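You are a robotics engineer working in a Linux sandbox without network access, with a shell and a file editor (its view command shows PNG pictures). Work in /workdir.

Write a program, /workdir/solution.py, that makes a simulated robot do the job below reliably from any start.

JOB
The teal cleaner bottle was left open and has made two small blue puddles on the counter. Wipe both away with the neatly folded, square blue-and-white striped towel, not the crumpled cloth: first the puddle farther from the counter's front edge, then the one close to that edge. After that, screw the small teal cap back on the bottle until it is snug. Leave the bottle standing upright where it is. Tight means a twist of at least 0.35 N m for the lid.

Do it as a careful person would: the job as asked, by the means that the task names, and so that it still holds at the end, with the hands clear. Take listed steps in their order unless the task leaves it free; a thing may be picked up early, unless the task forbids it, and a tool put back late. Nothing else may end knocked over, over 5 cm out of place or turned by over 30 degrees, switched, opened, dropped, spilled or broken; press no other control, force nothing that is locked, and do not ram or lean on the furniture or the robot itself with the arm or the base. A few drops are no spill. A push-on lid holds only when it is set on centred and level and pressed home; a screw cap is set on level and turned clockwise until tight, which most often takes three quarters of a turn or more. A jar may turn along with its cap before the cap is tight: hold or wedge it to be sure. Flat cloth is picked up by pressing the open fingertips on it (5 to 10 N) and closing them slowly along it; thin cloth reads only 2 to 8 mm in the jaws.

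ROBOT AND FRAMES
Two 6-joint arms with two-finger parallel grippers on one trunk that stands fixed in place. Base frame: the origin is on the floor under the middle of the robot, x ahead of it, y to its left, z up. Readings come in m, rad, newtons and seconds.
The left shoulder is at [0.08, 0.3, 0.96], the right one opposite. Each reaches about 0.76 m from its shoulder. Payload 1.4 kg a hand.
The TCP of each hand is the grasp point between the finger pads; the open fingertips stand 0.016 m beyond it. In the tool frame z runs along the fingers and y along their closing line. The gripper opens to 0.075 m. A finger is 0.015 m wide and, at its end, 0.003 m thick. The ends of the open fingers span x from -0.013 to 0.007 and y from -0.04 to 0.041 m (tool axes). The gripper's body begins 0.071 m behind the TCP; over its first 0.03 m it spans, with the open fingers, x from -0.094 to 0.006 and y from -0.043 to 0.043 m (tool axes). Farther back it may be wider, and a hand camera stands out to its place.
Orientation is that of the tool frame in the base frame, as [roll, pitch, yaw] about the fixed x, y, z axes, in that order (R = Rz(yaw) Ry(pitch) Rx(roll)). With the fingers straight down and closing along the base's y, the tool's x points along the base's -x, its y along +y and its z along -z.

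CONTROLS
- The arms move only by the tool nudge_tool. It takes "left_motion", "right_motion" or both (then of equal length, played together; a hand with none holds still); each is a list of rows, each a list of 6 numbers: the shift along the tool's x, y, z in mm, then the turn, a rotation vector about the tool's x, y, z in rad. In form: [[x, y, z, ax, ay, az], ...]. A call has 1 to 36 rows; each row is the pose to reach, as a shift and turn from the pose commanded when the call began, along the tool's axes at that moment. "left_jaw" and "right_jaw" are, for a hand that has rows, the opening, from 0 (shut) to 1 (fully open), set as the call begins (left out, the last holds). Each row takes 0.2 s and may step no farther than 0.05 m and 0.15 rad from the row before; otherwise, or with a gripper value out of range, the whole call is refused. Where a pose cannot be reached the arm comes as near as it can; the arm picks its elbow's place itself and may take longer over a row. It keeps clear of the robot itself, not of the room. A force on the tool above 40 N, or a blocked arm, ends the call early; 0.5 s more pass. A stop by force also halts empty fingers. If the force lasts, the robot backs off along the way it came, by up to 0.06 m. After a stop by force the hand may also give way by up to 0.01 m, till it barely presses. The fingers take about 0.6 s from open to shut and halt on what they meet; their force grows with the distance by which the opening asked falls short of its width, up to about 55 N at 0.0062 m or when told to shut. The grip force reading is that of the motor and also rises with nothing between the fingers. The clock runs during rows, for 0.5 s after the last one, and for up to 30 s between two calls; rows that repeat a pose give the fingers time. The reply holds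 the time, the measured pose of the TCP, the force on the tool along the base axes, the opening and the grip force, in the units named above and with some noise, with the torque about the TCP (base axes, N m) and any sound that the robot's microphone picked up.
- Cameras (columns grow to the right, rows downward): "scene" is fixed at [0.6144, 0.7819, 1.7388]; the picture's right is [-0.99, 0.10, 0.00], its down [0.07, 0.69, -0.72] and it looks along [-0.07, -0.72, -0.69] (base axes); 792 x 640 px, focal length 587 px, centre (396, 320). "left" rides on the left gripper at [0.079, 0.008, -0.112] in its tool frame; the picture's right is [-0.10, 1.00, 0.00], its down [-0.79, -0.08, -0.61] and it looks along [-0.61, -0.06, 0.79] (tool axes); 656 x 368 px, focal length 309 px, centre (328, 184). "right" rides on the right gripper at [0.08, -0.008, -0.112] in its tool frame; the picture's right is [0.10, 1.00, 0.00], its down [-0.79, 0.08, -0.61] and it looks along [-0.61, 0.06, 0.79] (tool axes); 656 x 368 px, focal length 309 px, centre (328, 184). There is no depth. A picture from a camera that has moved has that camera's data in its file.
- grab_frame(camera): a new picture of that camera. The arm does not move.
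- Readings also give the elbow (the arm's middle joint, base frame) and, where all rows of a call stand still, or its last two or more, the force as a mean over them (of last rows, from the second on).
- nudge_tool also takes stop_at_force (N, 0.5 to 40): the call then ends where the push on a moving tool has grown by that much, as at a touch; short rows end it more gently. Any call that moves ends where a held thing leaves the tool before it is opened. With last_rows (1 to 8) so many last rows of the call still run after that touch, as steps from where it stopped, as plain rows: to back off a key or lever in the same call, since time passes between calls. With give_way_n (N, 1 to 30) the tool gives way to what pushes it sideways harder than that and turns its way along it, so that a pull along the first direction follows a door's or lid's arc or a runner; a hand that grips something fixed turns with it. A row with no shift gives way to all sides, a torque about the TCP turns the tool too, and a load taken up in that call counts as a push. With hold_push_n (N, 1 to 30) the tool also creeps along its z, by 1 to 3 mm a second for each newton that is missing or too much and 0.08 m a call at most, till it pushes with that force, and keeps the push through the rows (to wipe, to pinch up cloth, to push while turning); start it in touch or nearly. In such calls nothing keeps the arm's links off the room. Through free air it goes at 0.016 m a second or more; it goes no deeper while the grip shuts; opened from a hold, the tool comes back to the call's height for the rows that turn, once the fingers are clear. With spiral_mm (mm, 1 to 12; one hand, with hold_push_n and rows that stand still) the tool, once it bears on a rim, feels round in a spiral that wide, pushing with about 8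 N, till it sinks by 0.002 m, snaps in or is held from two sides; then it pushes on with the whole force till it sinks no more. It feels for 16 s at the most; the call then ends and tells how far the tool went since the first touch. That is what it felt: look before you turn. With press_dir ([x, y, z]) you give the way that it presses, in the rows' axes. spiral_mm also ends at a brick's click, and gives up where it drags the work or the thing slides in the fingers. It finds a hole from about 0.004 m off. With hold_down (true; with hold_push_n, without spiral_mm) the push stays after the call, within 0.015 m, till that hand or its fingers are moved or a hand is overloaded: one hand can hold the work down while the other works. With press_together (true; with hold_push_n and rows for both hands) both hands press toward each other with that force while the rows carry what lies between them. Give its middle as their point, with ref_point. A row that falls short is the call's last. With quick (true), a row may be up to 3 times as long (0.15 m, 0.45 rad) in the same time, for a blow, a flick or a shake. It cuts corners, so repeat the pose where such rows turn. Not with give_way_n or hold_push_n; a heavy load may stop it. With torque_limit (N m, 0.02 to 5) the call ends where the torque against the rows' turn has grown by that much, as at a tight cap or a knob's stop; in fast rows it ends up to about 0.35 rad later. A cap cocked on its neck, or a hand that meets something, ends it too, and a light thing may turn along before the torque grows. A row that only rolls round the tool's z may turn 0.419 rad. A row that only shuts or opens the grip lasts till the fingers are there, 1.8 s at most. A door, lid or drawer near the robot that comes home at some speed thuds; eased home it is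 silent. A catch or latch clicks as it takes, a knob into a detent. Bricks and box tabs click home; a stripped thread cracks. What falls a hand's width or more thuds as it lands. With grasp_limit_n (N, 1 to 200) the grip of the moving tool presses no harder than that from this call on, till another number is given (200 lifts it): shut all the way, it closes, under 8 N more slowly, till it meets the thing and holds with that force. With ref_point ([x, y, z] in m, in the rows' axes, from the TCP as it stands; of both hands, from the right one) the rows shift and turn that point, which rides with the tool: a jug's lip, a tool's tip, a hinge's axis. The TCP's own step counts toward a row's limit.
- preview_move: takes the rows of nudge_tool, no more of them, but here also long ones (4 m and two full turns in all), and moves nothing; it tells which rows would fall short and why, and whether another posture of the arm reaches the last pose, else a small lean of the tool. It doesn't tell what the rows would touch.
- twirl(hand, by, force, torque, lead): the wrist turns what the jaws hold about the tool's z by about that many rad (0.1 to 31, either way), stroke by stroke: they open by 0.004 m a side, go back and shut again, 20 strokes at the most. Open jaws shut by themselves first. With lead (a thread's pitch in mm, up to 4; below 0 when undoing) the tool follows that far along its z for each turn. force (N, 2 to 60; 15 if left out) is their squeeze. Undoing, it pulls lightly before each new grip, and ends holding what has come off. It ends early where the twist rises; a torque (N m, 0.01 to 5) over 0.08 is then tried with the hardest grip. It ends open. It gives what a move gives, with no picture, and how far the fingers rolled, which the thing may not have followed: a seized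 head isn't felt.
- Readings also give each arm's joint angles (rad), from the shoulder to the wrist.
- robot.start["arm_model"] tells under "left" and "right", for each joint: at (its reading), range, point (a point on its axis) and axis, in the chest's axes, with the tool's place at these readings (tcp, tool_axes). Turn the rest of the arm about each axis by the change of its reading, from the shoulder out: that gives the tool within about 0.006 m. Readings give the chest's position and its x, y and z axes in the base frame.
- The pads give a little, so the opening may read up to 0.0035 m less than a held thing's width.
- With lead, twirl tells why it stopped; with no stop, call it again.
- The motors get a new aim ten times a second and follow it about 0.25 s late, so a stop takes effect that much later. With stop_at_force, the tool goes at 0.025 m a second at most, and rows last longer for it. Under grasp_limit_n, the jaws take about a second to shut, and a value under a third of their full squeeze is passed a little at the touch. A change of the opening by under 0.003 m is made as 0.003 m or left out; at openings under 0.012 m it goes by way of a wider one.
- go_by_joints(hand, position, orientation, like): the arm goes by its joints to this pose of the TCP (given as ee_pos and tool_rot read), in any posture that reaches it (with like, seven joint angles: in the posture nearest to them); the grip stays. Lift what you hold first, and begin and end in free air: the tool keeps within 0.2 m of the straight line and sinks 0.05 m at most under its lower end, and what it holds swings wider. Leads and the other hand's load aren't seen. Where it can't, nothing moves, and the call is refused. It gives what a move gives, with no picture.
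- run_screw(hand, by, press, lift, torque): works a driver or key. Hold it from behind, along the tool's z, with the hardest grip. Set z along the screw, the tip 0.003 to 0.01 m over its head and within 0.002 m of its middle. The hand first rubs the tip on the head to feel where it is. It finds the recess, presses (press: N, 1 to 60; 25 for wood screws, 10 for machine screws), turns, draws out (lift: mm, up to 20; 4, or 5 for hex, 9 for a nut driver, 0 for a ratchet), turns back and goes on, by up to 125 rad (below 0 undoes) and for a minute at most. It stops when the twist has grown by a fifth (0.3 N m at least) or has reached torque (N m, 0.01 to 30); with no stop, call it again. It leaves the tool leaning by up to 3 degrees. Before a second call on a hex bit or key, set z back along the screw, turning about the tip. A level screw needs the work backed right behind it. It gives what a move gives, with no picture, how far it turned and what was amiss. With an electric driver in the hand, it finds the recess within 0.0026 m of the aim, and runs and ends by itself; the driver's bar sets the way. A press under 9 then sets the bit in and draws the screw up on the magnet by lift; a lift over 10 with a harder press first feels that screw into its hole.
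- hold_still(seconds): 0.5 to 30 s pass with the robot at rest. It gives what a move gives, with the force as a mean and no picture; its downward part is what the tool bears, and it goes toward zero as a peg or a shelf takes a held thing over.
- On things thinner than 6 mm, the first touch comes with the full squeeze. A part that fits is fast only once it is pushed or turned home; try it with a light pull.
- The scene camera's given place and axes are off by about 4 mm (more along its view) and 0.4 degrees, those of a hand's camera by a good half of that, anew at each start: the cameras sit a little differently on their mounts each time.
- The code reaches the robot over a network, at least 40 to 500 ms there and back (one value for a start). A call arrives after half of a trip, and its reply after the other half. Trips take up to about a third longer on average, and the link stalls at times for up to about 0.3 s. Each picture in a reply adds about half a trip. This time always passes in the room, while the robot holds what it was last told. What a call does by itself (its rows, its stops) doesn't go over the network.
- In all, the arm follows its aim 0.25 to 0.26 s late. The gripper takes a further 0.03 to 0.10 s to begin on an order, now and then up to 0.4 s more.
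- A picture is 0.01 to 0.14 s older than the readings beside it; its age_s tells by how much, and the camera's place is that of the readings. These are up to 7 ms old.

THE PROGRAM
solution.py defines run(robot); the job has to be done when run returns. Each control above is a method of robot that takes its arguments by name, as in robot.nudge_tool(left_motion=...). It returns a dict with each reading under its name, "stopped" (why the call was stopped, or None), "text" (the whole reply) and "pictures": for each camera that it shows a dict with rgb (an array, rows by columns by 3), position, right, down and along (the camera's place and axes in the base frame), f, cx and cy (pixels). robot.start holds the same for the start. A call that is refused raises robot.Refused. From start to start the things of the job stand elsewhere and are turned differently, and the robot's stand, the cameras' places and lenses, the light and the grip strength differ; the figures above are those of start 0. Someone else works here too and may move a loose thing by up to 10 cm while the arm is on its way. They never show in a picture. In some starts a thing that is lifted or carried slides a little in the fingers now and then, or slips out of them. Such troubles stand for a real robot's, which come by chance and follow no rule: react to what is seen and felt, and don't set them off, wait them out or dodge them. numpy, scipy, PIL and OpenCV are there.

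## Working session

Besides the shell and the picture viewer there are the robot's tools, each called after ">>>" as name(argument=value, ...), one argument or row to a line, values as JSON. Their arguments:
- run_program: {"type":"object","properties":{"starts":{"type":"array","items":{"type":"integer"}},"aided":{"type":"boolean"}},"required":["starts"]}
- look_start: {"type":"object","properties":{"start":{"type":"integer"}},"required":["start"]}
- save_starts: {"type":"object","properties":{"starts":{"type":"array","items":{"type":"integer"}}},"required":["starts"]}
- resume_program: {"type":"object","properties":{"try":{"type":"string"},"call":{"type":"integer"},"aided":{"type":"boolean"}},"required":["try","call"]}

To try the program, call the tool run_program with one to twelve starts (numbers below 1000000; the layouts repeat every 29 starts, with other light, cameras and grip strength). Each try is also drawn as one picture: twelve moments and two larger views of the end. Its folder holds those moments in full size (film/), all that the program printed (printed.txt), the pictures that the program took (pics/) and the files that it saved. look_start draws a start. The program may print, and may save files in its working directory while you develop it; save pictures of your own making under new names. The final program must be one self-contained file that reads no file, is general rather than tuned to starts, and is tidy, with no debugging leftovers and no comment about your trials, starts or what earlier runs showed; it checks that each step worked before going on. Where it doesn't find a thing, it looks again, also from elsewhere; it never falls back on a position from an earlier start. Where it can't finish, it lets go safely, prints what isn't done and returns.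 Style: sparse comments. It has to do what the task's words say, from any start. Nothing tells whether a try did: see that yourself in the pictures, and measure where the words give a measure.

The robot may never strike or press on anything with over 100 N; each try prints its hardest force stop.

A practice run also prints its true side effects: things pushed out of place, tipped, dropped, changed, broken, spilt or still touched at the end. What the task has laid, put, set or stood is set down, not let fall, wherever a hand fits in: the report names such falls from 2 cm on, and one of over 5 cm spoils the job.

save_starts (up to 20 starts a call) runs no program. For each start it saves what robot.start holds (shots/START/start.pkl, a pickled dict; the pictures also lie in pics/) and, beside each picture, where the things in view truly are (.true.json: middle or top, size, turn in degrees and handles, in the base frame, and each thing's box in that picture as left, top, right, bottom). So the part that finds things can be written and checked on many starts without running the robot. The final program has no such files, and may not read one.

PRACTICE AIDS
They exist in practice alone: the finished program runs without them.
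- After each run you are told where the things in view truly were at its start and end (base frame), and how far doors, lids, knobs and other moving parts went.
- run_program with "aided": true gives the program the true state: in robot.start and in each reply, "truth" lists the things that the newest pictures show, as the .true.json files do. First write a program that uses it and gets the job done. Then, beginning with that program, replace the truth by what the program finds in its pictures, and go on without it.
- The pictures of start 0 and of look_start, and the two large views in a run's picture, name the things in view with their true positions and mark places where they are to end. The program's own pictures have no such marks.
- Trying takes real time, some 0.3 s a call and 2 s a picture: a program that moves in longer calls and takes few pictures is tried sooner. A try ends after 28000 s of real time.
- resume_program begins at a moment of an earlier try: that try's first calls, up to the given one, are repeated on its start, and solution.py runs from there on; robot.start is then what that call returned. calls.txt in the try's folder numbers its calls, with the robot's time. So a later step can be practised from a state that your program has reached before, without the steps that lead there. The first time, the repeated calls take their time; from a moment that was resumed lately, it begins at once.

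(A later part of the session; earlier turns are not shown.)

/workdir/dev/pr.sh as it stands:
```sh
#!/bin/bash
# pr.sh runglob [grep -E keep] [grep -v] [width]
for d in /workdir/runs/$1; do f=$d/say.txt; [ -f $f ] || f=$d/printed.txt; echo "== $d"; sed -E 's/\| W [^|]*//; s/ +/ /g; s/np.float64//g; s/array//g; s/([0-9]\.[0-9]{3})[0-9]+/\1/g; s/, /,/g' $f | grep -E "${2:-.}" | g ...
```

```bash
cd /workdir/dev; cat p6_cap.py p7_run.py noskip.py dbg.py
```

```text
class Capping:
    """The right hand, nearly level, sets the cap on and turns it about the upright; the left holds the bottle."""

    LEVEL, DIP = rad(11), rad(7)
    FLATTER = rot([0.0, rad(-6), 0.0])  # reaches farther than the pitch that the counter allows
    GRIPPED = np.array([-0.003, 0.0, -0.004])  # the cap's middle in a fresh grip, in tool axes

    def __init__(self, room):
        self.room, self.hand, self.holder = room, room.right, room.left
        self.held, self.slant = self.GRIPPED, np.eye(3)
        self.spot = self.top = self.home = None
        self.yaw = self.dip = self.engaged = 0.0
        self.on = self.tight = self.holding = False

    @staticmethod
    def has_cap(hand):
        return 0.034 < hand.get("grip_width") < 0.044

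    def cap_in(self, view):
        bottle = find_bottle(view)
        if bottle is not None:
            self.room.bottle = bottle
        hide_bottle(view, self.room.bottle)
        return find_cap(view)[0]

    def grasp_pose(self, cap, yaw, pitch):
        R = aim(yaw, pitch)
        p = cap - R @ self.GRIPPED
        return np.r_[p[:2], max(p[2], COUNTER - 0.001 - (R @ FINGERTIP)[2])], R

    def grasps(self, cap, hands, pitches, yaws):
        """Reachable grasps, the one with most room beside the bottle and under the camera first."""
        found = []
        for hand, pitch, yaw, opening in itertools.product(hands, pitches, yaws, (0.066, 0.053)):
            p, R = self.grasp_pose(cap, yaw, pitch)
            camera = p + hand_hull(opening)[-8:] @ R.T
            under = np.maximum(self.room.edge - camera[:, 0], camera[:, 2] - COUNTER).min()
            beside = min(self.room.gaps(p + up * UP, R, opening)[1] for up in (0, 0.06))
            if under > -0.002 and beside > 0.001 and hand.reaches(p, R) and hand.reaches(p + 0.03 * UP, R):
                score = min(beside, 0.015) + 0.6 * min(under, 0.018) + 0.1 * opening - 0.003 * abs(yaw)
                found.append((score, hand, yaw, pitch, opening))
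        return [grasp[1:] for grasp in sorted(found, key=lambda grasp: -grasp[0])]

    def grasp_for(self, cap, level):
        grasps = self.grasps(cap, [self.hand], [self.LEVEL], rad(np.arange(-30, 31, 6))) if level else []
        grasps = grasps or self.grasps(cap, [self.hand, self.holder], rad([55, 46, 39]), rad(np.arange(-70, 71, 10)))
        if not grasps:
            raise Trouble("the cap cannot be reached")
        return grasps[0]

    def view_of(self, cap, hand, yaw, pitch, back, up, gap):
        p, R = cap - back * heading(yaw) + up * UP, aim(yaw, pitch)
        while self.room.gaps(p, R, hand.get("grip_width"))[1] < gap:
            p = p + 0.005 * unit((cap - self.room.bottle[:3]) * [1, 1, 0])
        self.room.travel(hand, p, R)
        return hand.look(level=True)

    @staticmethod
    def standing_cap(view, guess, reach):
        place = locate(view, cap_shape(view, STANDING_CAP), guess, reach)
        say('close look', place)
        return None if place is None else np.r_[place[:2], (place[2] + 2 * (COUNTER + CAP_H / 2)) / 3]

    def inspect(self, cap, hand):
        """Measures the cap, the bottle and the counter's edge in one picture."""
        room = self.room
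        view = self.view_of(cap, hand, 0.4 * hand.bearing(cap)[0], rad(62), 0.14, 0.1, 0.04)
        bottle, share = fit_bottle(view, room.bottle[:3], 0.03, [room.bottle[3]])
        if share > 0.35:
            room.bottle = bottle
        edge = Plan(view).edge()
        say('inspect', bottle, share, edge, room.edge)
        if edge is not None and abs(edge - room.edge) < 0.035:
            room.edge = edge
        return self.standing_cap(view, cap, 0.035)

    def take(self, cap, level):
        """Tries to pick the cap off the counter; gives the hand and its pitch, or None if the cap is not there."""
        hand = self.hand if cap[1] < 0.15 else self.holder
        hand.grip(0.066)
        cap = self.inspect(cap, hand)
        if cap is None:
            return None
        chosen, yaw, pitch, opening = self.grasp_for(cap, level)
        say('grasp', chosen.side, np.degrees([yaw, pitch]), opening)
        if chosen is not hand:
            self.room.rest(hand)
            hand = chosen
        hand.grip(opening)
        cap = self.standing_cap(self.view_of(cap, hand, yaw, max(pitch, rad(40)), 0.05, 0.06, 0.008), cap, 0.02)
        if cap is None:
            return None
        p, R = self.spot = self.grasp_pose(cap - 0.003 * heading(yaw), yaw, pitch)
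        hand.move(p + 0.04 * UP, R, step=0.02)
        hand.settle(p + 0.035 * UP, R, flat=0.002, upright=0.01, tries=2)
        hand.move(p + 0.004 * UP, R, step=0.01)
        hand.settle(p, R, flat=0.0015, upright=0.0025, tries=5)
        say('at cap', (hand.pose()[0] - p) * 1e3)
        if hand.pose()[0][2] < p[2] + 0.008:
            hand.grip(0.0, 25)
        say('gripped', hand.get('grip_width'))
        if not self.has_cap(hand):
            hand.grip(opening)
        hand.move(p + 0.05 * UP - 0.005 * heading(yaw), R, step=0.012)
        return hand, pitch

    def lay_down(self, hand, p, R):
        self.room.travel(hand, p + 0.04 * UP, R, step=0.025)
        hand.move(p + 0.004 * UP, R, step=0.01)
        hand.settle(p - 0.002 * UP, R, flat=0.004, upright=0.003, tries=3)
        hand.grip(0.055)
        hand.move(p + 0.06 * UP, R, step=0.015)

    def bring_forward(self, hand, pitch):
        """Sets the cap down by the edge, where the camera under a level hand hangs clear of the counter."""
        sites = [np.array([self.room.edge + 0.065, y, COUNTER + CAP_H / 2]) for y in np.arange(-0.4, 0.06, 0.02)]
        sites = [site for site in sites if norm(site[:2] - self.room.bottle[:2]) > 0.15
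                 and hand.reaches(site, aim(hand.bearing(site)[0], pitch), bend=0.6)]
        if not sites:
            raise Trouble("there is no room for the cap by the edge")
        site = min(sites, key=lambda site: norm(site - hand.pose()[0]))
        self.lay_down(hand, *self.grasp_pose(site, hand.bearing(site)[0], pitch))

    def fetch(self):
        misses = 0
        for _ in range(6):
            for hand in (self.holder, self.hand):
                self.room.rest(hand)
            for view in self.room.lookouts((self.holder, self.hand)):
                cap = self.cap_in(view)
                say('cap', cap, self.room.bottle)
                taken = cap is not None and self.take(cap, level=misses % 3 < 2)
                if taken:
                    break
            else:
                raise Trouble("the cap was not found")
            hand, pitch = taken
            if not self.has_cap(hand):
                misses += 1
            elif pitch == self.LEVEL:
                self.held, self.slant = self.GRIPPED, np.eye(3)
                return
            else:
                self.bring_forward(hand, pitch)
                misses = 0
        raise Trouble("the cap could not be picked up")

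    def pose(self, centre, yaw):
        R = aim(yaw, self.LEVEL - self.dip) @ self.slant
        return centre - R @ self.held, R

    def centre(self):
        p, R = self.hand.pose()
        return p + R @ self.held

    def settle(self, centre, yaw, **options):
        return self.hand.settle(centre, self.pose(centre, yaw)[1], self.held, **options)

    def headings(self, top):
        """The lowest and highest heading from which the hand can work the cap."""
        radial = self.hand.bearing(top)[0]
        yaws = [yaw for yaw in radial + rad(np.arange(-44, 45, 4))
                if self.hand.reaches(*self.pose(top + 0.012 * UP, yaw), bend=0.5)]
        if not yaws:
            raise Trouble("the bottle's top is out of reach")
        return yaws[0], yaws[-1]

    def sight(self, neck, reach, level=False):
        """Measures the cap in the fingers and the neck's top in one picture, so that their errors cancel."""
        if not self.has_cap(self.hand):
            raise Trouble("the cap slipped out of the fingers")
        view = self.hand.look(level=level)
        neck = locate(view, neck_shape(view), neck, reach)
        if neck is None:
            raise Trouble("the bottle's neck was not where it had been")
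        view.hidden[:] = 0
        p, R = self.hand.pose()
        shape = cap_shape(view, HELD_CAP)
        axis = R @ self.slant.T @ aim(0.0, self.LEVEL).T @ UP
        fit = np.r_[search_outline(view, shape, self.centre(), 0.015)[1], axis[:2] / axis[2]]
        for _ in range(2):
            fit, share = fit_outline(view, shape, fit, np.array([0.02, 0.02, 0.02, 0.15, 0.15]), hollow=mouth_shape(view))
        if share > 0.55:
            self.held = R.T @ (fit[:3] - p)
            self.slant = rot(np.cross(R.T @ unit(UP + np.r_[fit[3:], 0]), aim(0.0, self.LEVEL).T @ UP))
        say('sight', neck, 'held', self.held * 1e3, np.degrees(rotvec(self.slant)).round(1), np.degrees(fit[3:]).round(1), round(share, 2), (fit[:3] - neck) * 1e3)
        return neck

    def hook(self, neck, short):
        """Lets the cap's dipped near edge down before the neck and eases it on until the far edge drops too."""
        forward = heading(self.yaw)
        self.settle(neck - short * forward + 0.035 * UP, self.yaw, flat=0.001, upright=0.003, tries=5)
        before = 1.0
        for _ in range(18):
            centre = self.centre()
            height = centre[2] - neck[2]
            p, R = self.hand.fk(self.hand.sent_angles() + self.hand.offsets)
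            say('  hook', (centre - neck) @ rot(UP * self.yaw) * 1e3, round((centre - p - R @ self.held)[2] * 1e3))
            if height < 0.019:
                return self.has_cap(self.hand)
            resting = height < 0.0255 or height < 0.029 and before - height < 0.0007
            short, before = short - 0.0013 * resting, height
            if short < -0.007:
                break
            aside = np.clip((neck - short * forward - centre)[:2], -0.003, 0.003)
            self.hand.shift(np.r_[aside, -0.0015 if resting else -0.0035], rows=3)
        return False

    def seat(self):
        neck = self.room.bottle[:3] + NECK_TOP * UP
        radial, self.dip = self.hand.bearing(neck)[0], 0.0
        self.room.travel(self.hand, *self.pose(neck + 0.04 * UP - 0.11 * heading(radial), radial), step=0.03)
        self.room.bottle = self.bottle_pose()
        neck = self.sight(self.room.bottle[:3] + NECK_TOP * UP, 0.04, level=True)
        self.yaw, self.dip = self.headings(neck + SEATED * UP)[1], self.DIP
        for yaw in (radial, self.yaw):
            self.hand.move(*self.pose(neck + 0.05 * UP, yaw), step=0.025)
        for short in (0.0045, 0.006, 0.004, 0.008):
            for _ in range(3):
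                self.settle(neck - 0.003 * heading(self.yaw) + 0.039 * UP, self.yaw, flat=0.002, upright=0.004, tries=4)
                before, neck = neck, self.sight(neck, 0.02)
                if norm(neck - before) < 0.004:
                    break
            if self.hook(neck, short):
                self.top = np.r_[(self.centre() + neck)[:2] / 2, neck[2] + SEATED]
                self.on, self.dip, self.engaged = True, 0.0, 0.0
                self.room.bottle[:2] = self.top[:2]
                if self.home is None:
                    self.home = self.room.bottle.copy()
                self.twist(self.yaw, push=2.0)
                say('seated', (self.centre() - self.top) * 1e3)
                return
            self.hand.shift(0.02 * UP)
            self.hand.move(*self.pose(neck + 0.044 * UP, self.yaw), step=0.012)
        raise Trouble("the cap would not go over the neck")

    def bottle_pose(self, turn=0.0, spread=0.3):
        """The bottle's foot and yaw; of the two yaws that look alike, the one nearer to what is expected."""
        expected = self.room.bottle[3] + turn
        best = (None, 0.0)
        for source in (self.room.scene, lambda: self.room.overlook(self.holder, self.room.bottle)):
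            view = source()
            fit = fit_bottle(view, self.room.bottle[:3], 0.035, expected + np.arange(-spread, spread + 0.01, 0.3), self.on)
            if fit[1] < 0.4 and not self.has_cap(self.hand) * self.on:
                fit = find_bottle(view), 0.4
            say('bottle', fit[0], None if fit[0] is None else np.degrees(fit[0][3]), fit[1])
            if fit[0] is not None and fit[1] > best[1]:
                best = fit
            if best[1] > 0.55:
                break
        if best[1] < 0.3:
            raise Trouble("the bottle was lost from view")
        foot = np.r_[self.centre()[:2], COUNTER] if self.on and self.has_cap(self.hand) else best[0][:3]
        return np.r_[foot, expected + wrap(best[0][3] - expected, np.pi)]

    def twist(self, yaw, push=0.0):
        """Swings the hand about the bottle's axis to this heading."""
        path, q = [], None
        for step in np.linspace(self.yaw, yaw, int(abs(yaw - self.yaw) / 0.09) + 2):
            q = self.hand.solve(*self.pose(self.top, step), q)
            path.append(self.hand.load(q, push))
        self.yaw = yaw
        if self.hand.send(self.hand.spaced(path)):
            raise Trouble("the hand was stopped while it turned the cap")

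    def relax(self):
        self.yaw = yaw_of(self.hand.pose()[1] @ self.slant.T)
        self.twist(self.yaw)

    def release(self):
        if self.has_cap(self.hand):
            self.relax()
        self.hand.grip(0.068)
        self.held, self.slant = self.GRIPPED, self.FLATTER

    def regrip(self, yaw):
        if self.has_cap(self.hand):
            self.release()
        self.twist(yaw)
        view = self.hand.look()
        top = locate(view, cap_shape(view, SCREWED_CAP), self.top, 0.015, least=0.2)
        say('regrip', top, self.top)
        if top is not None and abs(top[2] - self.top[2]) < 0.008:
            self.top = top
        self.settle(self.top, yaw, flat=0.0015, upright=0.002, tries=5)
        self.hand.grip(0.0, 45)
        if not self.has_cap(self.hand):
            raise Trouble("the fingers missed the cap on the bottle")

    def approach(self):
        """Takes hold of the cap on the bottle again, coming from afar."""
        top = self.room.bottle[:3] + (NECK_TOP + SEATED) * UP
        self.yaw = self.hand.bearing(top)[0]
        for back, reach in ((0.12, 0.04), (0.06, 0.02)):
            self.room.travel(self.hand, *self.pose(top - back * heading(self.yaw), self.yaw), step=0.025)
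            view = self.hand.look(level=True)
            top = locate(view, cap_shape(view, SCREWED_CAP), top, reach, least=0.3)
            if top is None:
                raise Trouble("the cap was not seen on the bottle")
        self.top = top
        self.hand.move(*self.pose(top, self.yaw), step=0.015)
        self.regrip(self.yaw)

    def hold_pose(self, foot, yaw, back=0.02, up=0.0, pitch=LEVEL):
        return np.r_[foot[:2], COUNTER + 0.1 + up] - back * heading(yaw), aim(yaw, pitch)

    def hold_headings(self, foot, bend=0.75):
        yaws = self.holder.bearing(foot)[0] + rad(np.arange(-24, 9, 4))
        return [yaw for yaw in yaws if self.holder.reaches(*self.hold_pose(foot, yaw), bend=bend)]

    def holdable(self):
        """Whether the bottle's narrow side faces the left hand, within its reach."""
        bottle = self.room.bottle
        return any(abs(wrap(bottle[3] - yaw, np.pi)) < rad(5) for yaw in self.hold_headings(bottle))

    def way_into_reach(self):
        """The least shift and turn of the bottle after which the left hand can hold it with ease."""
        bottle = self.room.bottle
        for shift in np.arange(0, 0.35, 0.01):
            foot = bottle[:3] - shift * heading(self.holder.bearing(bottle)[0])
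            foot[0] = max(foot[0], min(bottle[0], self.room.edge + 0.08))
            yaws = self.hold_headings(foot, bend=0.95)
            if len(yaws) > 3:
                off = wrap((yaws[0] + yaws[-1]) / 2 - bottle[3], np.pi)
                return foot - bottle[:3], off - np.clip(off, -rad(4), rad(4))
        raise Trouble("the left hand cannot get at the bottle")

    def carry(self, top, turn):
        """Lifts the bottle just clear of the counter by its cap and sets it down with its top there, turned."""
        hand, start, yaw = self.hand, self.top, self.yaw
        q = hand.solve(*self.pose(start + 0.008 * UP, yaw))
        before, floor = hand.look(), self.centre()[2]
        for lift in np.arange(1.5, 6.5, 0.6):
            hand.send(hand.spaced([hand.load(q, -lift)] * 3))
            if self.centre()[2] > floor + 0.006:
                break
        followed = hand.look().teal.sum() / before.teal.sum()
        say('lifted', lift, (self.centre()[2] - floor) * 1e3, followed)
        if followed < 0.95 and not self.tight:
            self.engaged = 0.0
            self.twist(yaw, push=2.0)
            raise Trouble("the thread had not caught yet")
        n = int(max(norm(top - start) / 0.02, abs(turn) / 0.18)) + 1
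        for k in range(n):
            path = []
            for share in (k + np.arange(1, 4) / 3) / n:
                q = hand.solve(*self.pose(start + (top - start) * share + 0.008 * UP, yaw + turn * share), q)
                path.append(hand.load(q, -lift))
            self.top, self.yaw = start + (top - start) * share, yaw + turn * share
            self.room.bottle = self.room.bottle + np.r_[(top - start)[:2], 0, turn] / n
            if hand.send(hand.spaced(path)) or not self.has_cap(hand):
                raise Trouble("the bottle slipped while it was moved")
            lift += 50 * (floor + 0.009 - self.centre()[2])
            hand.look(); say('  carry', (self.centre()[2] - floor) * 1e3, lift)
        q = hand.solve(*self.pose(top, self.yaw), q)
        hand.send(hand.spaced([hand.load(q, push) for push in np.linspace(-lift, 1.5, 12)], step=0.01))

    def move_bottle(self, shift, turn):
        """Turns the bottle by its cap; it is lifted only if it has to be shifted too."""
        top = self.top + shift
        for _ in range(4):
            (low, high), (end_low, end_high) = self.headings(self.top), self.headings(top)
            part = np.clip(turn, end_low - high, end_high - low)
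            first, last = max(low, end_low - part), min(high, end_high - part)
            if not first - 0.05 < self.yaw < last + 0.05:
                self.regrip((first + last) / 2)
            if shift.any() and (norm(top - self.top) > 0.012 or not self.tight):
                self.carry(top, part)
            else:
                self.twist(self.yaw + part)
                self.room.bottle[3] += part
            turn -= part
            if abs(turn) < rad(4):
                break
        self.room.bottle = self.bottle_pose()

    def run_down(self):
        """Turns the cap one-handed. The bottle turns along by degrees, until the left hand can take it."""
        for _ in range(14):
            if self.holdable():
                return
            yaws, bottle_yaw = self.hold_headings(self.room.bottle), self.room.bottle[3]
            if len(yaws) < 3 and self.engaged > rad(95):
                say('into reach', self.way_into_reach())
                self.move_bottle(*self.way_into_reach())
                continue
            low, high = self.headings(self.top)
            if self.yaw < low + 0.2:
                self.regrip(high)
            sweep = min(self.yaw - low, np.pi if len(yaws) < 3 else (bottle_yaw - yaws[0]) % np.pi)
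            self.twist(self.yaw - sweep, push=3.5)
            self.twist(self.yaw)
            self.room.bottle = self.bottle_pose(-sweep / 2, 0.9)
            dragged = bottle_yaw - self.room.bottle[3]
            self.engaged += (sweep - dragged) * (1.0 if dragged > rad(8) else 0.4)
            say('engaged', np.degrees([sweep, self.engaged]), (self.centre() - self.top) * 1e3)
        raise Trouble("the bottle would not come round for the left hand")

    def hold(self):
        holder, bottle = self.holder, self.room.bottle
        radial = holder.bearing(bottle)[0]
        yaw = radial + np.clip(wrap(bottle[3] - radial, np.pi), rad(-27), rad(11))
        holder.grip(JAW_SPAN)
        seen = False
        for back, up, pitch in ((0.22, 0.06, 25), (0.16, 0.03, 14)):
            self.room.travel(holder, *self.hold_pose(bottle, yaw, back, up, rad(pitch)))
            fit, share = fit_bottle(holder.look(level=True), bottle[:3], 0.035, [bottle[3]], capped=True)
            say('left sees', fit, share)
            if share > 0.3:
                bottle, seen = np.r_[fit[:3], bottle[3]], True
        if not seen:
            raise Trouble("the left hand does not see the bottle")
        p, R = self.hold_pose(bottle, yaw, 0.085)
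        holder.move(p, R, step=0.02)
        holder.settle(p, R, flat=0.0015, upright=0.006, tries=4)
        self.holding = True
        holder.shift(0.067 * heading(yaw), rows=8)
        width = holder.grip(0.0, 25)
        say('left grip', width, (holder.pose()[0] - self.hold_pose(bottle, yaw)[0]) * 1e3)
        if not 0.052 < width < 0.066:
            raise Trouble("the left hand did not get hold of the bottle")
        return yaw

    def unhold(self):
        if self.holding:
            self.holder.grip(JAW_SPAN)
            yaw = yaw_of(self.holder.pose()[1])
            self.holder.shift(-0.11 * heading(yaw) + 0.015 * UP, rows=9)
            self.room.bottle[3] += wrap(yaw - self.room.bottle[3], np.pi)
            self.holding = False

    def tighten(self, held_from):
        for stroke in range(12):
            low, high = self.headings(self.top)
            low = max(low, held_from + rad(42))
            if stroke:
                self.regrip(high)
            twists = np.zeros(2)
            while self.yaw > low + 0.03:
                self.twist(max(low, self.yaw - (0.15 if twists[0] < 0.28 else 0.05)), push=2.0)
                twists = np.array([self.hand.get("ft_torque")[2], -self.holder.get("ft_torque")[2]])
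                self.hand.look(); say('  twist', round(np.degrees(self.yaw)), twists, round(np.degrees(yaw_of(self.hand.pose()[1]) - self.yaw), 1))
                if twists[0] > 0.7 and twists[1] > 0.45 or twists[0] > 0.95:
                    self.tight = True
                    self.relax()
                    return
        raise Trouble("the cap did not get tight")

    def screw(self):
        self.run_down()
        high = self.headings(self.top)[1]
        if self.yaw < high - 0.1:
            self.regrip(high)
        self.tighten(self.hold())
        self.unhold()
        self.room.rest(self.holder)
        self.room.bottle = self.bottle_pose()

    def way_home(self):
        way = self.home - self.room.bottle
        return np.r_[way[:2], 0], wrap(way[3], 2 * np.pi)

    def in_place(self):
        return self.home is None or norm(self.way_home()[0]) < 0.025 and abs(self.way_home()[1]) < rad(12)

    def put_back(self):
        for _ in range(4):
            shift, turn = self.way_home()
            say('back', shift * 1e3, np.degrees(turn))
            if self.in_place():
                return
            self.move_bottle(shift * (norm(shift) > 0.02), turn)
        raise Trouble("the bottle would not go back to its place")

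    def withdraw(self):
        self.release()
        self.hand.shift(-0.09 * heading(yaw_of(self.hand.pose()[1])), rows=7)

    def finish(self):
        """Goes on from wherever the cap is now."""
        if not self.has_cap(self.hand):
            self.approach() if self.on else self.fetch()
        if not self.on:
            self.seat()
        if not self.tight:
            self.screw()
        self.put_back()
        self.withdraw()

    def back_off(self):
        self.unhold()
        if self.on:
            self.withdraw()
        elif self.has_cap(self.hand):
            self.hand.shift(0.03 * UP - 0.06 * heading(yaw_of(self.hand.pose()[1])), rows=6)
        self.room.rest(self.holder)
        if not self.has_cap(self.hand):
            self.room.rest(self.hand)

    def recover(self):
        self.back_off()
        self.room.bottle = self.bottle_pose(0.0, 1.5)
        if self.on:
            view = self.room.scene()
            hide_bottle(view, self.room.bottle)
            if find_cap(view)[1]:
                self.on = self.tight = False

    def let_go(self):
        self.back_off()
        for hand in (self.hand, self.holder):
            if self.has_cap(hand):
                self.lay_down(hand, *self.spot)
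                self.room.rest(hand)


def persist(step, recover, tries=4):
    """Does the step, recovering and trying again after trouble; tells whether it got done."""
    for attempt in range(tries):
        try:
            if attempt:
                recover()
            step()
            return True
        except Trouble as trouble:
            print(f"Trouble: {trouble}.")
    return False


def run(robot):
    room = Room(robot)
    wiping, capping = Wiping(room), Capping(room)
    if persist(room.survey, lambda: None, tries=2):
        if not SKIP_WIPE: persist(wiping.finish, wiping.back_off)
        persist(wiping.back_off, lambda: None, tries=2)
        persist(capping.finish, capping.recover, tries=5)
        persist(capping.let_go, lambda: None, tries=2)
    room.scene(); say('end')
    undone = [what for what, done in (
        ("wiping the far puddle", wiping.wiped > 0), ("wiping the near puddle", wiping.wiped > 1),
        ("putting the towel back", wiping.in_place()), ("screwing the cap tight", capping.tight),
        ("putting the bottle back", capping.in_place())) if not done]
    print(f"Not done: {', '.join(undone)}." if undone else "Both puddles are wiped and the cap is tight.")
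SKIP_WIPE = False


# ---- development wrapper ----
import pickle, traceback, time
np.set_printoptions(precision=4, suppress=True, linewidth=200)
LOG = []
SAY = open('say.txt', 'w')
_print = print
def print(*a):
    _print(*a, file=SAY, flush=True)
    if not str(a[0]).startswith(('<', '  <')): _print(f'[{len(LOG)-1}]', *a)
class Spy:
    def __init__(s, robot):
        s._r = robot; s.start = robot.start; s.Refused = robot.Refused; LOG.append(robot.start)
    def __getattr__(s, name):
        def f(**k):
            o = getattr(s._r, name)(**k); o2 = dict(o); o2['call'] = (name, k); LOG.append(o2)
            if o.get('stopped'): print(f'  <{len(LOG)-1}> STOP', o['stopped'])
            for l in o['text'].split('\n'):
                if l and not l.startswith(('left_', 'right_', 'time', 'chest', 'taken', 'stopped', 'stops so', 'truth')) and 'joints allow' not in l: print(f'  <{len(LOG)-1}> TEXT', l[:200])
            return o
        return f
def TR(name):
    for o in LOG[::-1]:
        for x in o.get('truth', []):
            if x['name'] == name: return x
def say(*a):
    s = ''
    if 'truth' in LOG[-1]:
        b, c = TR('cleaner bottle'), TR('lid')
        w = TR('folded tea towel')
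        s = f"| W {w['centre'][:2]} {w['yaw']} | B {b['centre']} {b['yaw']} {b['tilt']} C {c['centre']} {c['yaw']} {c['tilt']}"
    print(f'<{len(LOG)-1}>', *a, s)
_run = run
def run(robot):
    try: _run(Spy(robot))
    finally:
        for o in LOG:
            for p in o.get('pictures', {}).values():
                if o is not LOG[0]: p['png'] = cv2.imencode('.png', p.pop('rgb'))[1]
        pickle.dump(LOG, open('log.pkl', 'wb'))
```

```bash
cd /workdir/dev; ./pr.sh '021_start28' '.' 'twist|carry' 200 | tail -n 70; ./pr.sh '021_start*' 'would not|seated|Trouble' | cut -c1-120
```

```text
== /workdir/runs/021_start28
<7> puddles [([0.677,0.190]),([0.545,0.290])] | B [0.644,-0.054,1.038] -94.0 0 C [0.55,-0.03,0.926] -90.0 0
<11> towel (([0.696,0.352]),(0.052)) [ 0.061 0.066 0.066 2.607 -2.037 0.739] | B [0.644,-0.054,1.038] -94.0 0 C [0.55,-0.03,0.926] -90.0 0
<11> hold 0.02 49 | B [0.644,-0.054,1.038] -94.0 0 C [0.55,-0.03,0.926] -90.0 0
<13> at hover (([0.696,0.362]),(0.052)) | B [0.644,-0.054,1.038] -94.0 0 C [0.55,-0.03,0.926] -90.0 0
<15> pressed [-0.159 -1.373 2.760] [-0.426 -0.320 -0.149] | B [0.644,-0.054,1.038] -94.0 0 C [0.55,-0.03,0.926] -90.0 0
<28> towel (([0.706,0.34 ]),(-0.052)) [ 0.061 0.066 0.066 2.607 -2.037 0.739] | B [0.644,-0.054,1.038] -94.0 0 C [0.55,-0.03,0.926] -90.0 0
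<28> wet 0.0 | B [0.644,-0.054,1.038] -94.0 0 C [0.55,-0.03,0.926] -90.0 0
<28> hold 0.03 49 | B [0.644,-0.054,1.038] -94.0 0 C [0.55,-0.03,0.926] -90.0 0
<30> at hover (([0.706,0.35 ]),(0.0)) | B [0.644,-0.054,1.038] -94.0 0 C [0.55,-0.03,0.926] -90.0 0
<32> pressed [ 1.412 -0.711 2.158] [-0.492 -0.789 0.094] | B [0.644,-0.054,1.038] -94.0 0 C [0.55,-0.03,0.926] -90.0 0
<45> towel (([0.698,0.356]),(0.052)) [ 0.061 0.066 0.066 2.607 -2.037 0.739] | B [0.644,-0.054,1.038] -94.0 0 C [0.55,-0.03,0.926] -90.0 0
<45> wet 0.0 | B [0.644,-0.054,1.038] -94.0 0 C [0.55,-0.03,0.926] -90.0 0
<49> cap [ 0.565 -0.023 0.926 ] [ 0.660 -0.046 0.914 1.479] | B [0.644,-0.054,1.038] -94.0 0 C [0.55,-0.03,0.926] -90.0 0
<52> inspect [ 0.721 -0.026 0.880 1.270] 0.390 0.473 0.474 | B [0.644,-0.054,1.038] -94.0 0 C [0.55,-0.03,0.926] -90.0 0
<52> close look [ 0.563 -0.020 0.925 ] | B [0.644,-0.054,1.038] -94.0 0 C [0.55,-0.03,0.926] -90.0 0
<52> grasp right [ 0. 11.] 0.066 | B [0.644,-0.054,1.038] -94.0 0 C [0.55,-0.03,0.926] -90.0 0
<55> close look [ 0.562 -0.022 0.927] | B [0.644,-0.054,1.038] -94.0 0 C [0.55,-0.03,0.926] -90.0 0
<63> at cap [0.641 0.776 3.790] | B [0.644,-0.054,1.038] -94.0 0 C [0.55,-0.03,0.926] -90.0 0
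<64> gripped 0.038 | B [0.644,-0.054,1.038] -94.0 0 C [0.55,-0.025,0.926] -91.0 0
<67> bottle [ 0.653 -0.053 0.928 1.431] 82.016 0.521 | B [0.645,-0.054,1.038] -93.0 1 C [0.61,-0.071,1.137] -69.0 3
<69> bottle [ 0.635 -0.066 0.917 1.556] 89.183 0.4 | B [0.645,-0.054,1.038] -93.0 1 C [0.61,-0.071,1.138] -69.0 2
<70> sight [ 0.614 -0.071 1.149 ] held [-1.100 0.496 -4.656 ] [ 0. -1.7 -0. ] [2.5 1.1] 0.83 [ 6.391 3.181 -8.548] | B [0.645,-0.054,1.038] -93.0 1 C [0.61,-0.071,1.138] -69.0 2
<76> sight [ 0.654 -0.050 1.149] held [-1.082 0.554 -7.461] [-0. -0.5 0.2] [-2.6 -7.3] 0.87 [-41.182 -25.825 35.132] | B [0.644,-0.054,1.038] -93.0 0 C [0.603,-0.081,1.183] -29.0 7
<81> sight [ 0.652 -0.048 1.149] held [-0.784 0.594 -7.245] [ 0. -0.4 -0.1] [-3.3 -8.5] 0.94 [-4.966 -5.417 32.810] | B [0.644,-0.054,1.038] -93.0 0 C [0.639,-0.061,1.18] -31.0 9
 <85> STOP stopped in row 8 (right hand): the arm was blocked; the commanded pose is now the measured one
<86> hook [-5.732 0.776 25.089] -9 | B [0.644,-0.054,1.038] -93.0 0 C [0.645,-0.059,1.176] -30.0 8
<87> hook [-4.487 1.402 23.811] -9 | B [0.645,-0.054,1.038] -93.0 0 C [0.646,-0.058,1.175] -30.0 8
<88> hook [-2.918 -0.981 21.752 ] -9 | B [0.646,-0.054,1.038] -93.0 1 C [0.649,-0.058,1.176] -30.0 9
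<89> hook [ 0.595 -0.877 25.853] -3 | B [0.646,-0.052,1.039] -93.0 1 C [0.649,-0.055,1.176] -30.0 10
<90> hook [ 0.846 -1.540 14.177] -13 | B [0.644,-0.053,1.038] -93.0 1 C [0.645,-0.056,1.176] -30.0 9
<91> seated [-11.243 -2.486 15.799] | B [0.639,-0.054,1.039] -93.0 2 C [0.634,-0.058,1.175] -32.0 6
<94> bottle [ 0.649 -0.056 0.939 1.418] 81.286 0.637 | B [0.651,-0.049,1.04] -93.0 4 C [0.646,-0.057,1.176] -94.0 3
<94> engaged [63.466 25.094] [ 0.653 -3.620 18.727] | B [0.651,-0.049,1.04] -93.0 4 C [0.646,-0.057,1.176] -94.0 3
 <96> TEXT heard: thud,thud
 <97> TEXT heard: thud
<98> regrip [ 0.667 -0.038 1.150] [ 0.653 -0.048 1.158] | B [0.644,-0.054,1.038] -93.0 0 C [0.647,-0.058,1.176] -94.0 2
Trouble: the fingers missed the cap on the bottle.
<108> bottle [ 0.661 -0.045 0.912 1.488] 85.292 0.786 | B [0.644,-0.054,1.038] -93.0 0 C [0.647,-0.058,1.176] -94.0 2
<116> regrip [ 0.666 -0.044 1.152] [ 0.674 -0.041 1.151] | B [0.644,-0.054,1.038] -93.0 0 C [0.647,-0.058,1.176] -94.0 2
Trouble: the fingers missed the cap on the bottle.
<127> bottle [ 0.661 -0.045 0.912 1.489 ] 85.313 0.795 | B [0.644,-0.054,1.038] -93.0 0 C [0.647,-0.058,1.176] -94.0 2
<135> regrip [ 0.666 -0.045 1.152 ] [ 0.674 -0.042 1.151] | B [0.644,-0.054,1.038] -93.0 0 C [0.647,-0.058,1.176] -94.0 2
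Trouble: the fingers missed the cap on the bottle.
<146> bottle [ 0.661 -0.045 0.911 1.494] 85.635 0.806 | B [0.644,-0.054,1.038] -93.0 0 C [0.647,-0.058,1.176] -94.0 2
<154> regrip [ 0.665 -0.044 1.151] [ 0.674 -0.041 1.151] | B [0.644,-0.054,1.038] -93.0 0 C [0.647,-0.058,1.176] -94.0 2
Trouble: the fingers missed the cap on the bottle.
<165> bottle [ 0.661 -0.045 0.912 1.492] 85.498 0.806 | B [0.644,-0.054,1.038] -93.0 0 C [0.647,-0.058,1.176] -94.0 2
<173> regrip [ 0.666 -0.045 1.151] [ 0.673 -0.042 1.151] | B [0.644,-0.054,1.038] -93.0 0 C [0.647,-0.058,1.176] -94.0 2
Trouble: the fingers missed the cap on the bottle.
<182> end | B [0.644,-0.054,1.038] -93.0 0 C [0.647,-0.058,1.176] -94.0 2
Not done: screwing the cap tight.
== /workdir/runs/021_start13
Trouble: the cap would not go over the neck.
<221> seated [-1.084 0.120 -0.173] | B [0.662,-0.233,1.038] -21.0 0 C [0.662,-0.232,1.157] -41.0 1
== /workdir/runs/021_start17
<108> seated [-1.062 1.544 -0.794] | B [0.68,-0.216,1.038] -143.0 0 C [0.68,-0.216,1.157] -43.0 0
Trouble: the bottle slipped while it was moved.
== /workdir/runs/021_start23
<110> seated [-2.368 0.383 -1.104] | B [0.588,-0.192,1.038] 100.0 0 C [0.589,-0.192,1.157] -36.0 0
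== /workdir/runs/021_start24
<162> seated [-1.589 -0.518 -0.043] | B [0.617,-0.216,1.038] -173.0 0 C [0.618,-0.216,1.157] -38.0 1
Trouble: the bottle slipped while it was moved.
Trouble: the right hand cannot reach [ 0.6 -0.03 1.03].
Trouble: the right hand cannot reach [ 0.6 -0.03 1.03].
Trouble: the right hand cannot reach [ 0.6 -0.03 1.03].
Trouble: the right hand cannot reach [ 0.6 -0.03 1.03].
== /workdir/runs/021_start25
<95> seated [-1.200 0.596 -0.259] | B [0.532,-0.243,1.038] -115.0 0 C [0.531,-0.244,1.157] -40.0 0
== /workdir/runs/021_start26
<106> seated [-0.951 0.440 -0.875 ] | B [0.648,-0.201,1.038] -61.0 1 C [0.65,-0.2,1.157] -48.0 1
== /workdir/runs/021_start27
<151> seated [-0.324 0.741 -1.386] | B [0.649,-0.25,1.038] 69.0 0 C [0.649,-0.25,1.157] -43.0 0
== /workdir/runs/021_start28
<91> seated [-11.243 -2.486 15.799] | B [0.639,-0.054,1.039] -93.0 2 C [0.634,-0.058,1.175] -32.0 6
Trouble: the fingers missed the cap on the bottle.
Trouble: the fingers missed the cap on the bottle.
Trouble: the fingers missed the cap on the bottle.
Trouble: the fingers missed the cap on the bottle.
Trouble: the fingers missed the cap on the bottle.
== /workdir/runs/021_start6
Trouble: the cap would not go over the neck.
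<196> seated [-0.900 1.129 -1.624] | B [0.695,-0.213,1.038] 54.0 0 C [0.696,-0.213,1.157] -74.0 0
== /workdir/runs/021_start9
Trouble: the cap would not go over the neck.
Trouble: the cap would not go over the neck.
<358> seated [-1.235 0.030 -1.180] | B [0.674,-0.147,1.038] 120.0 0 C [0.675,-0.147,1.157] -60.0 0
```

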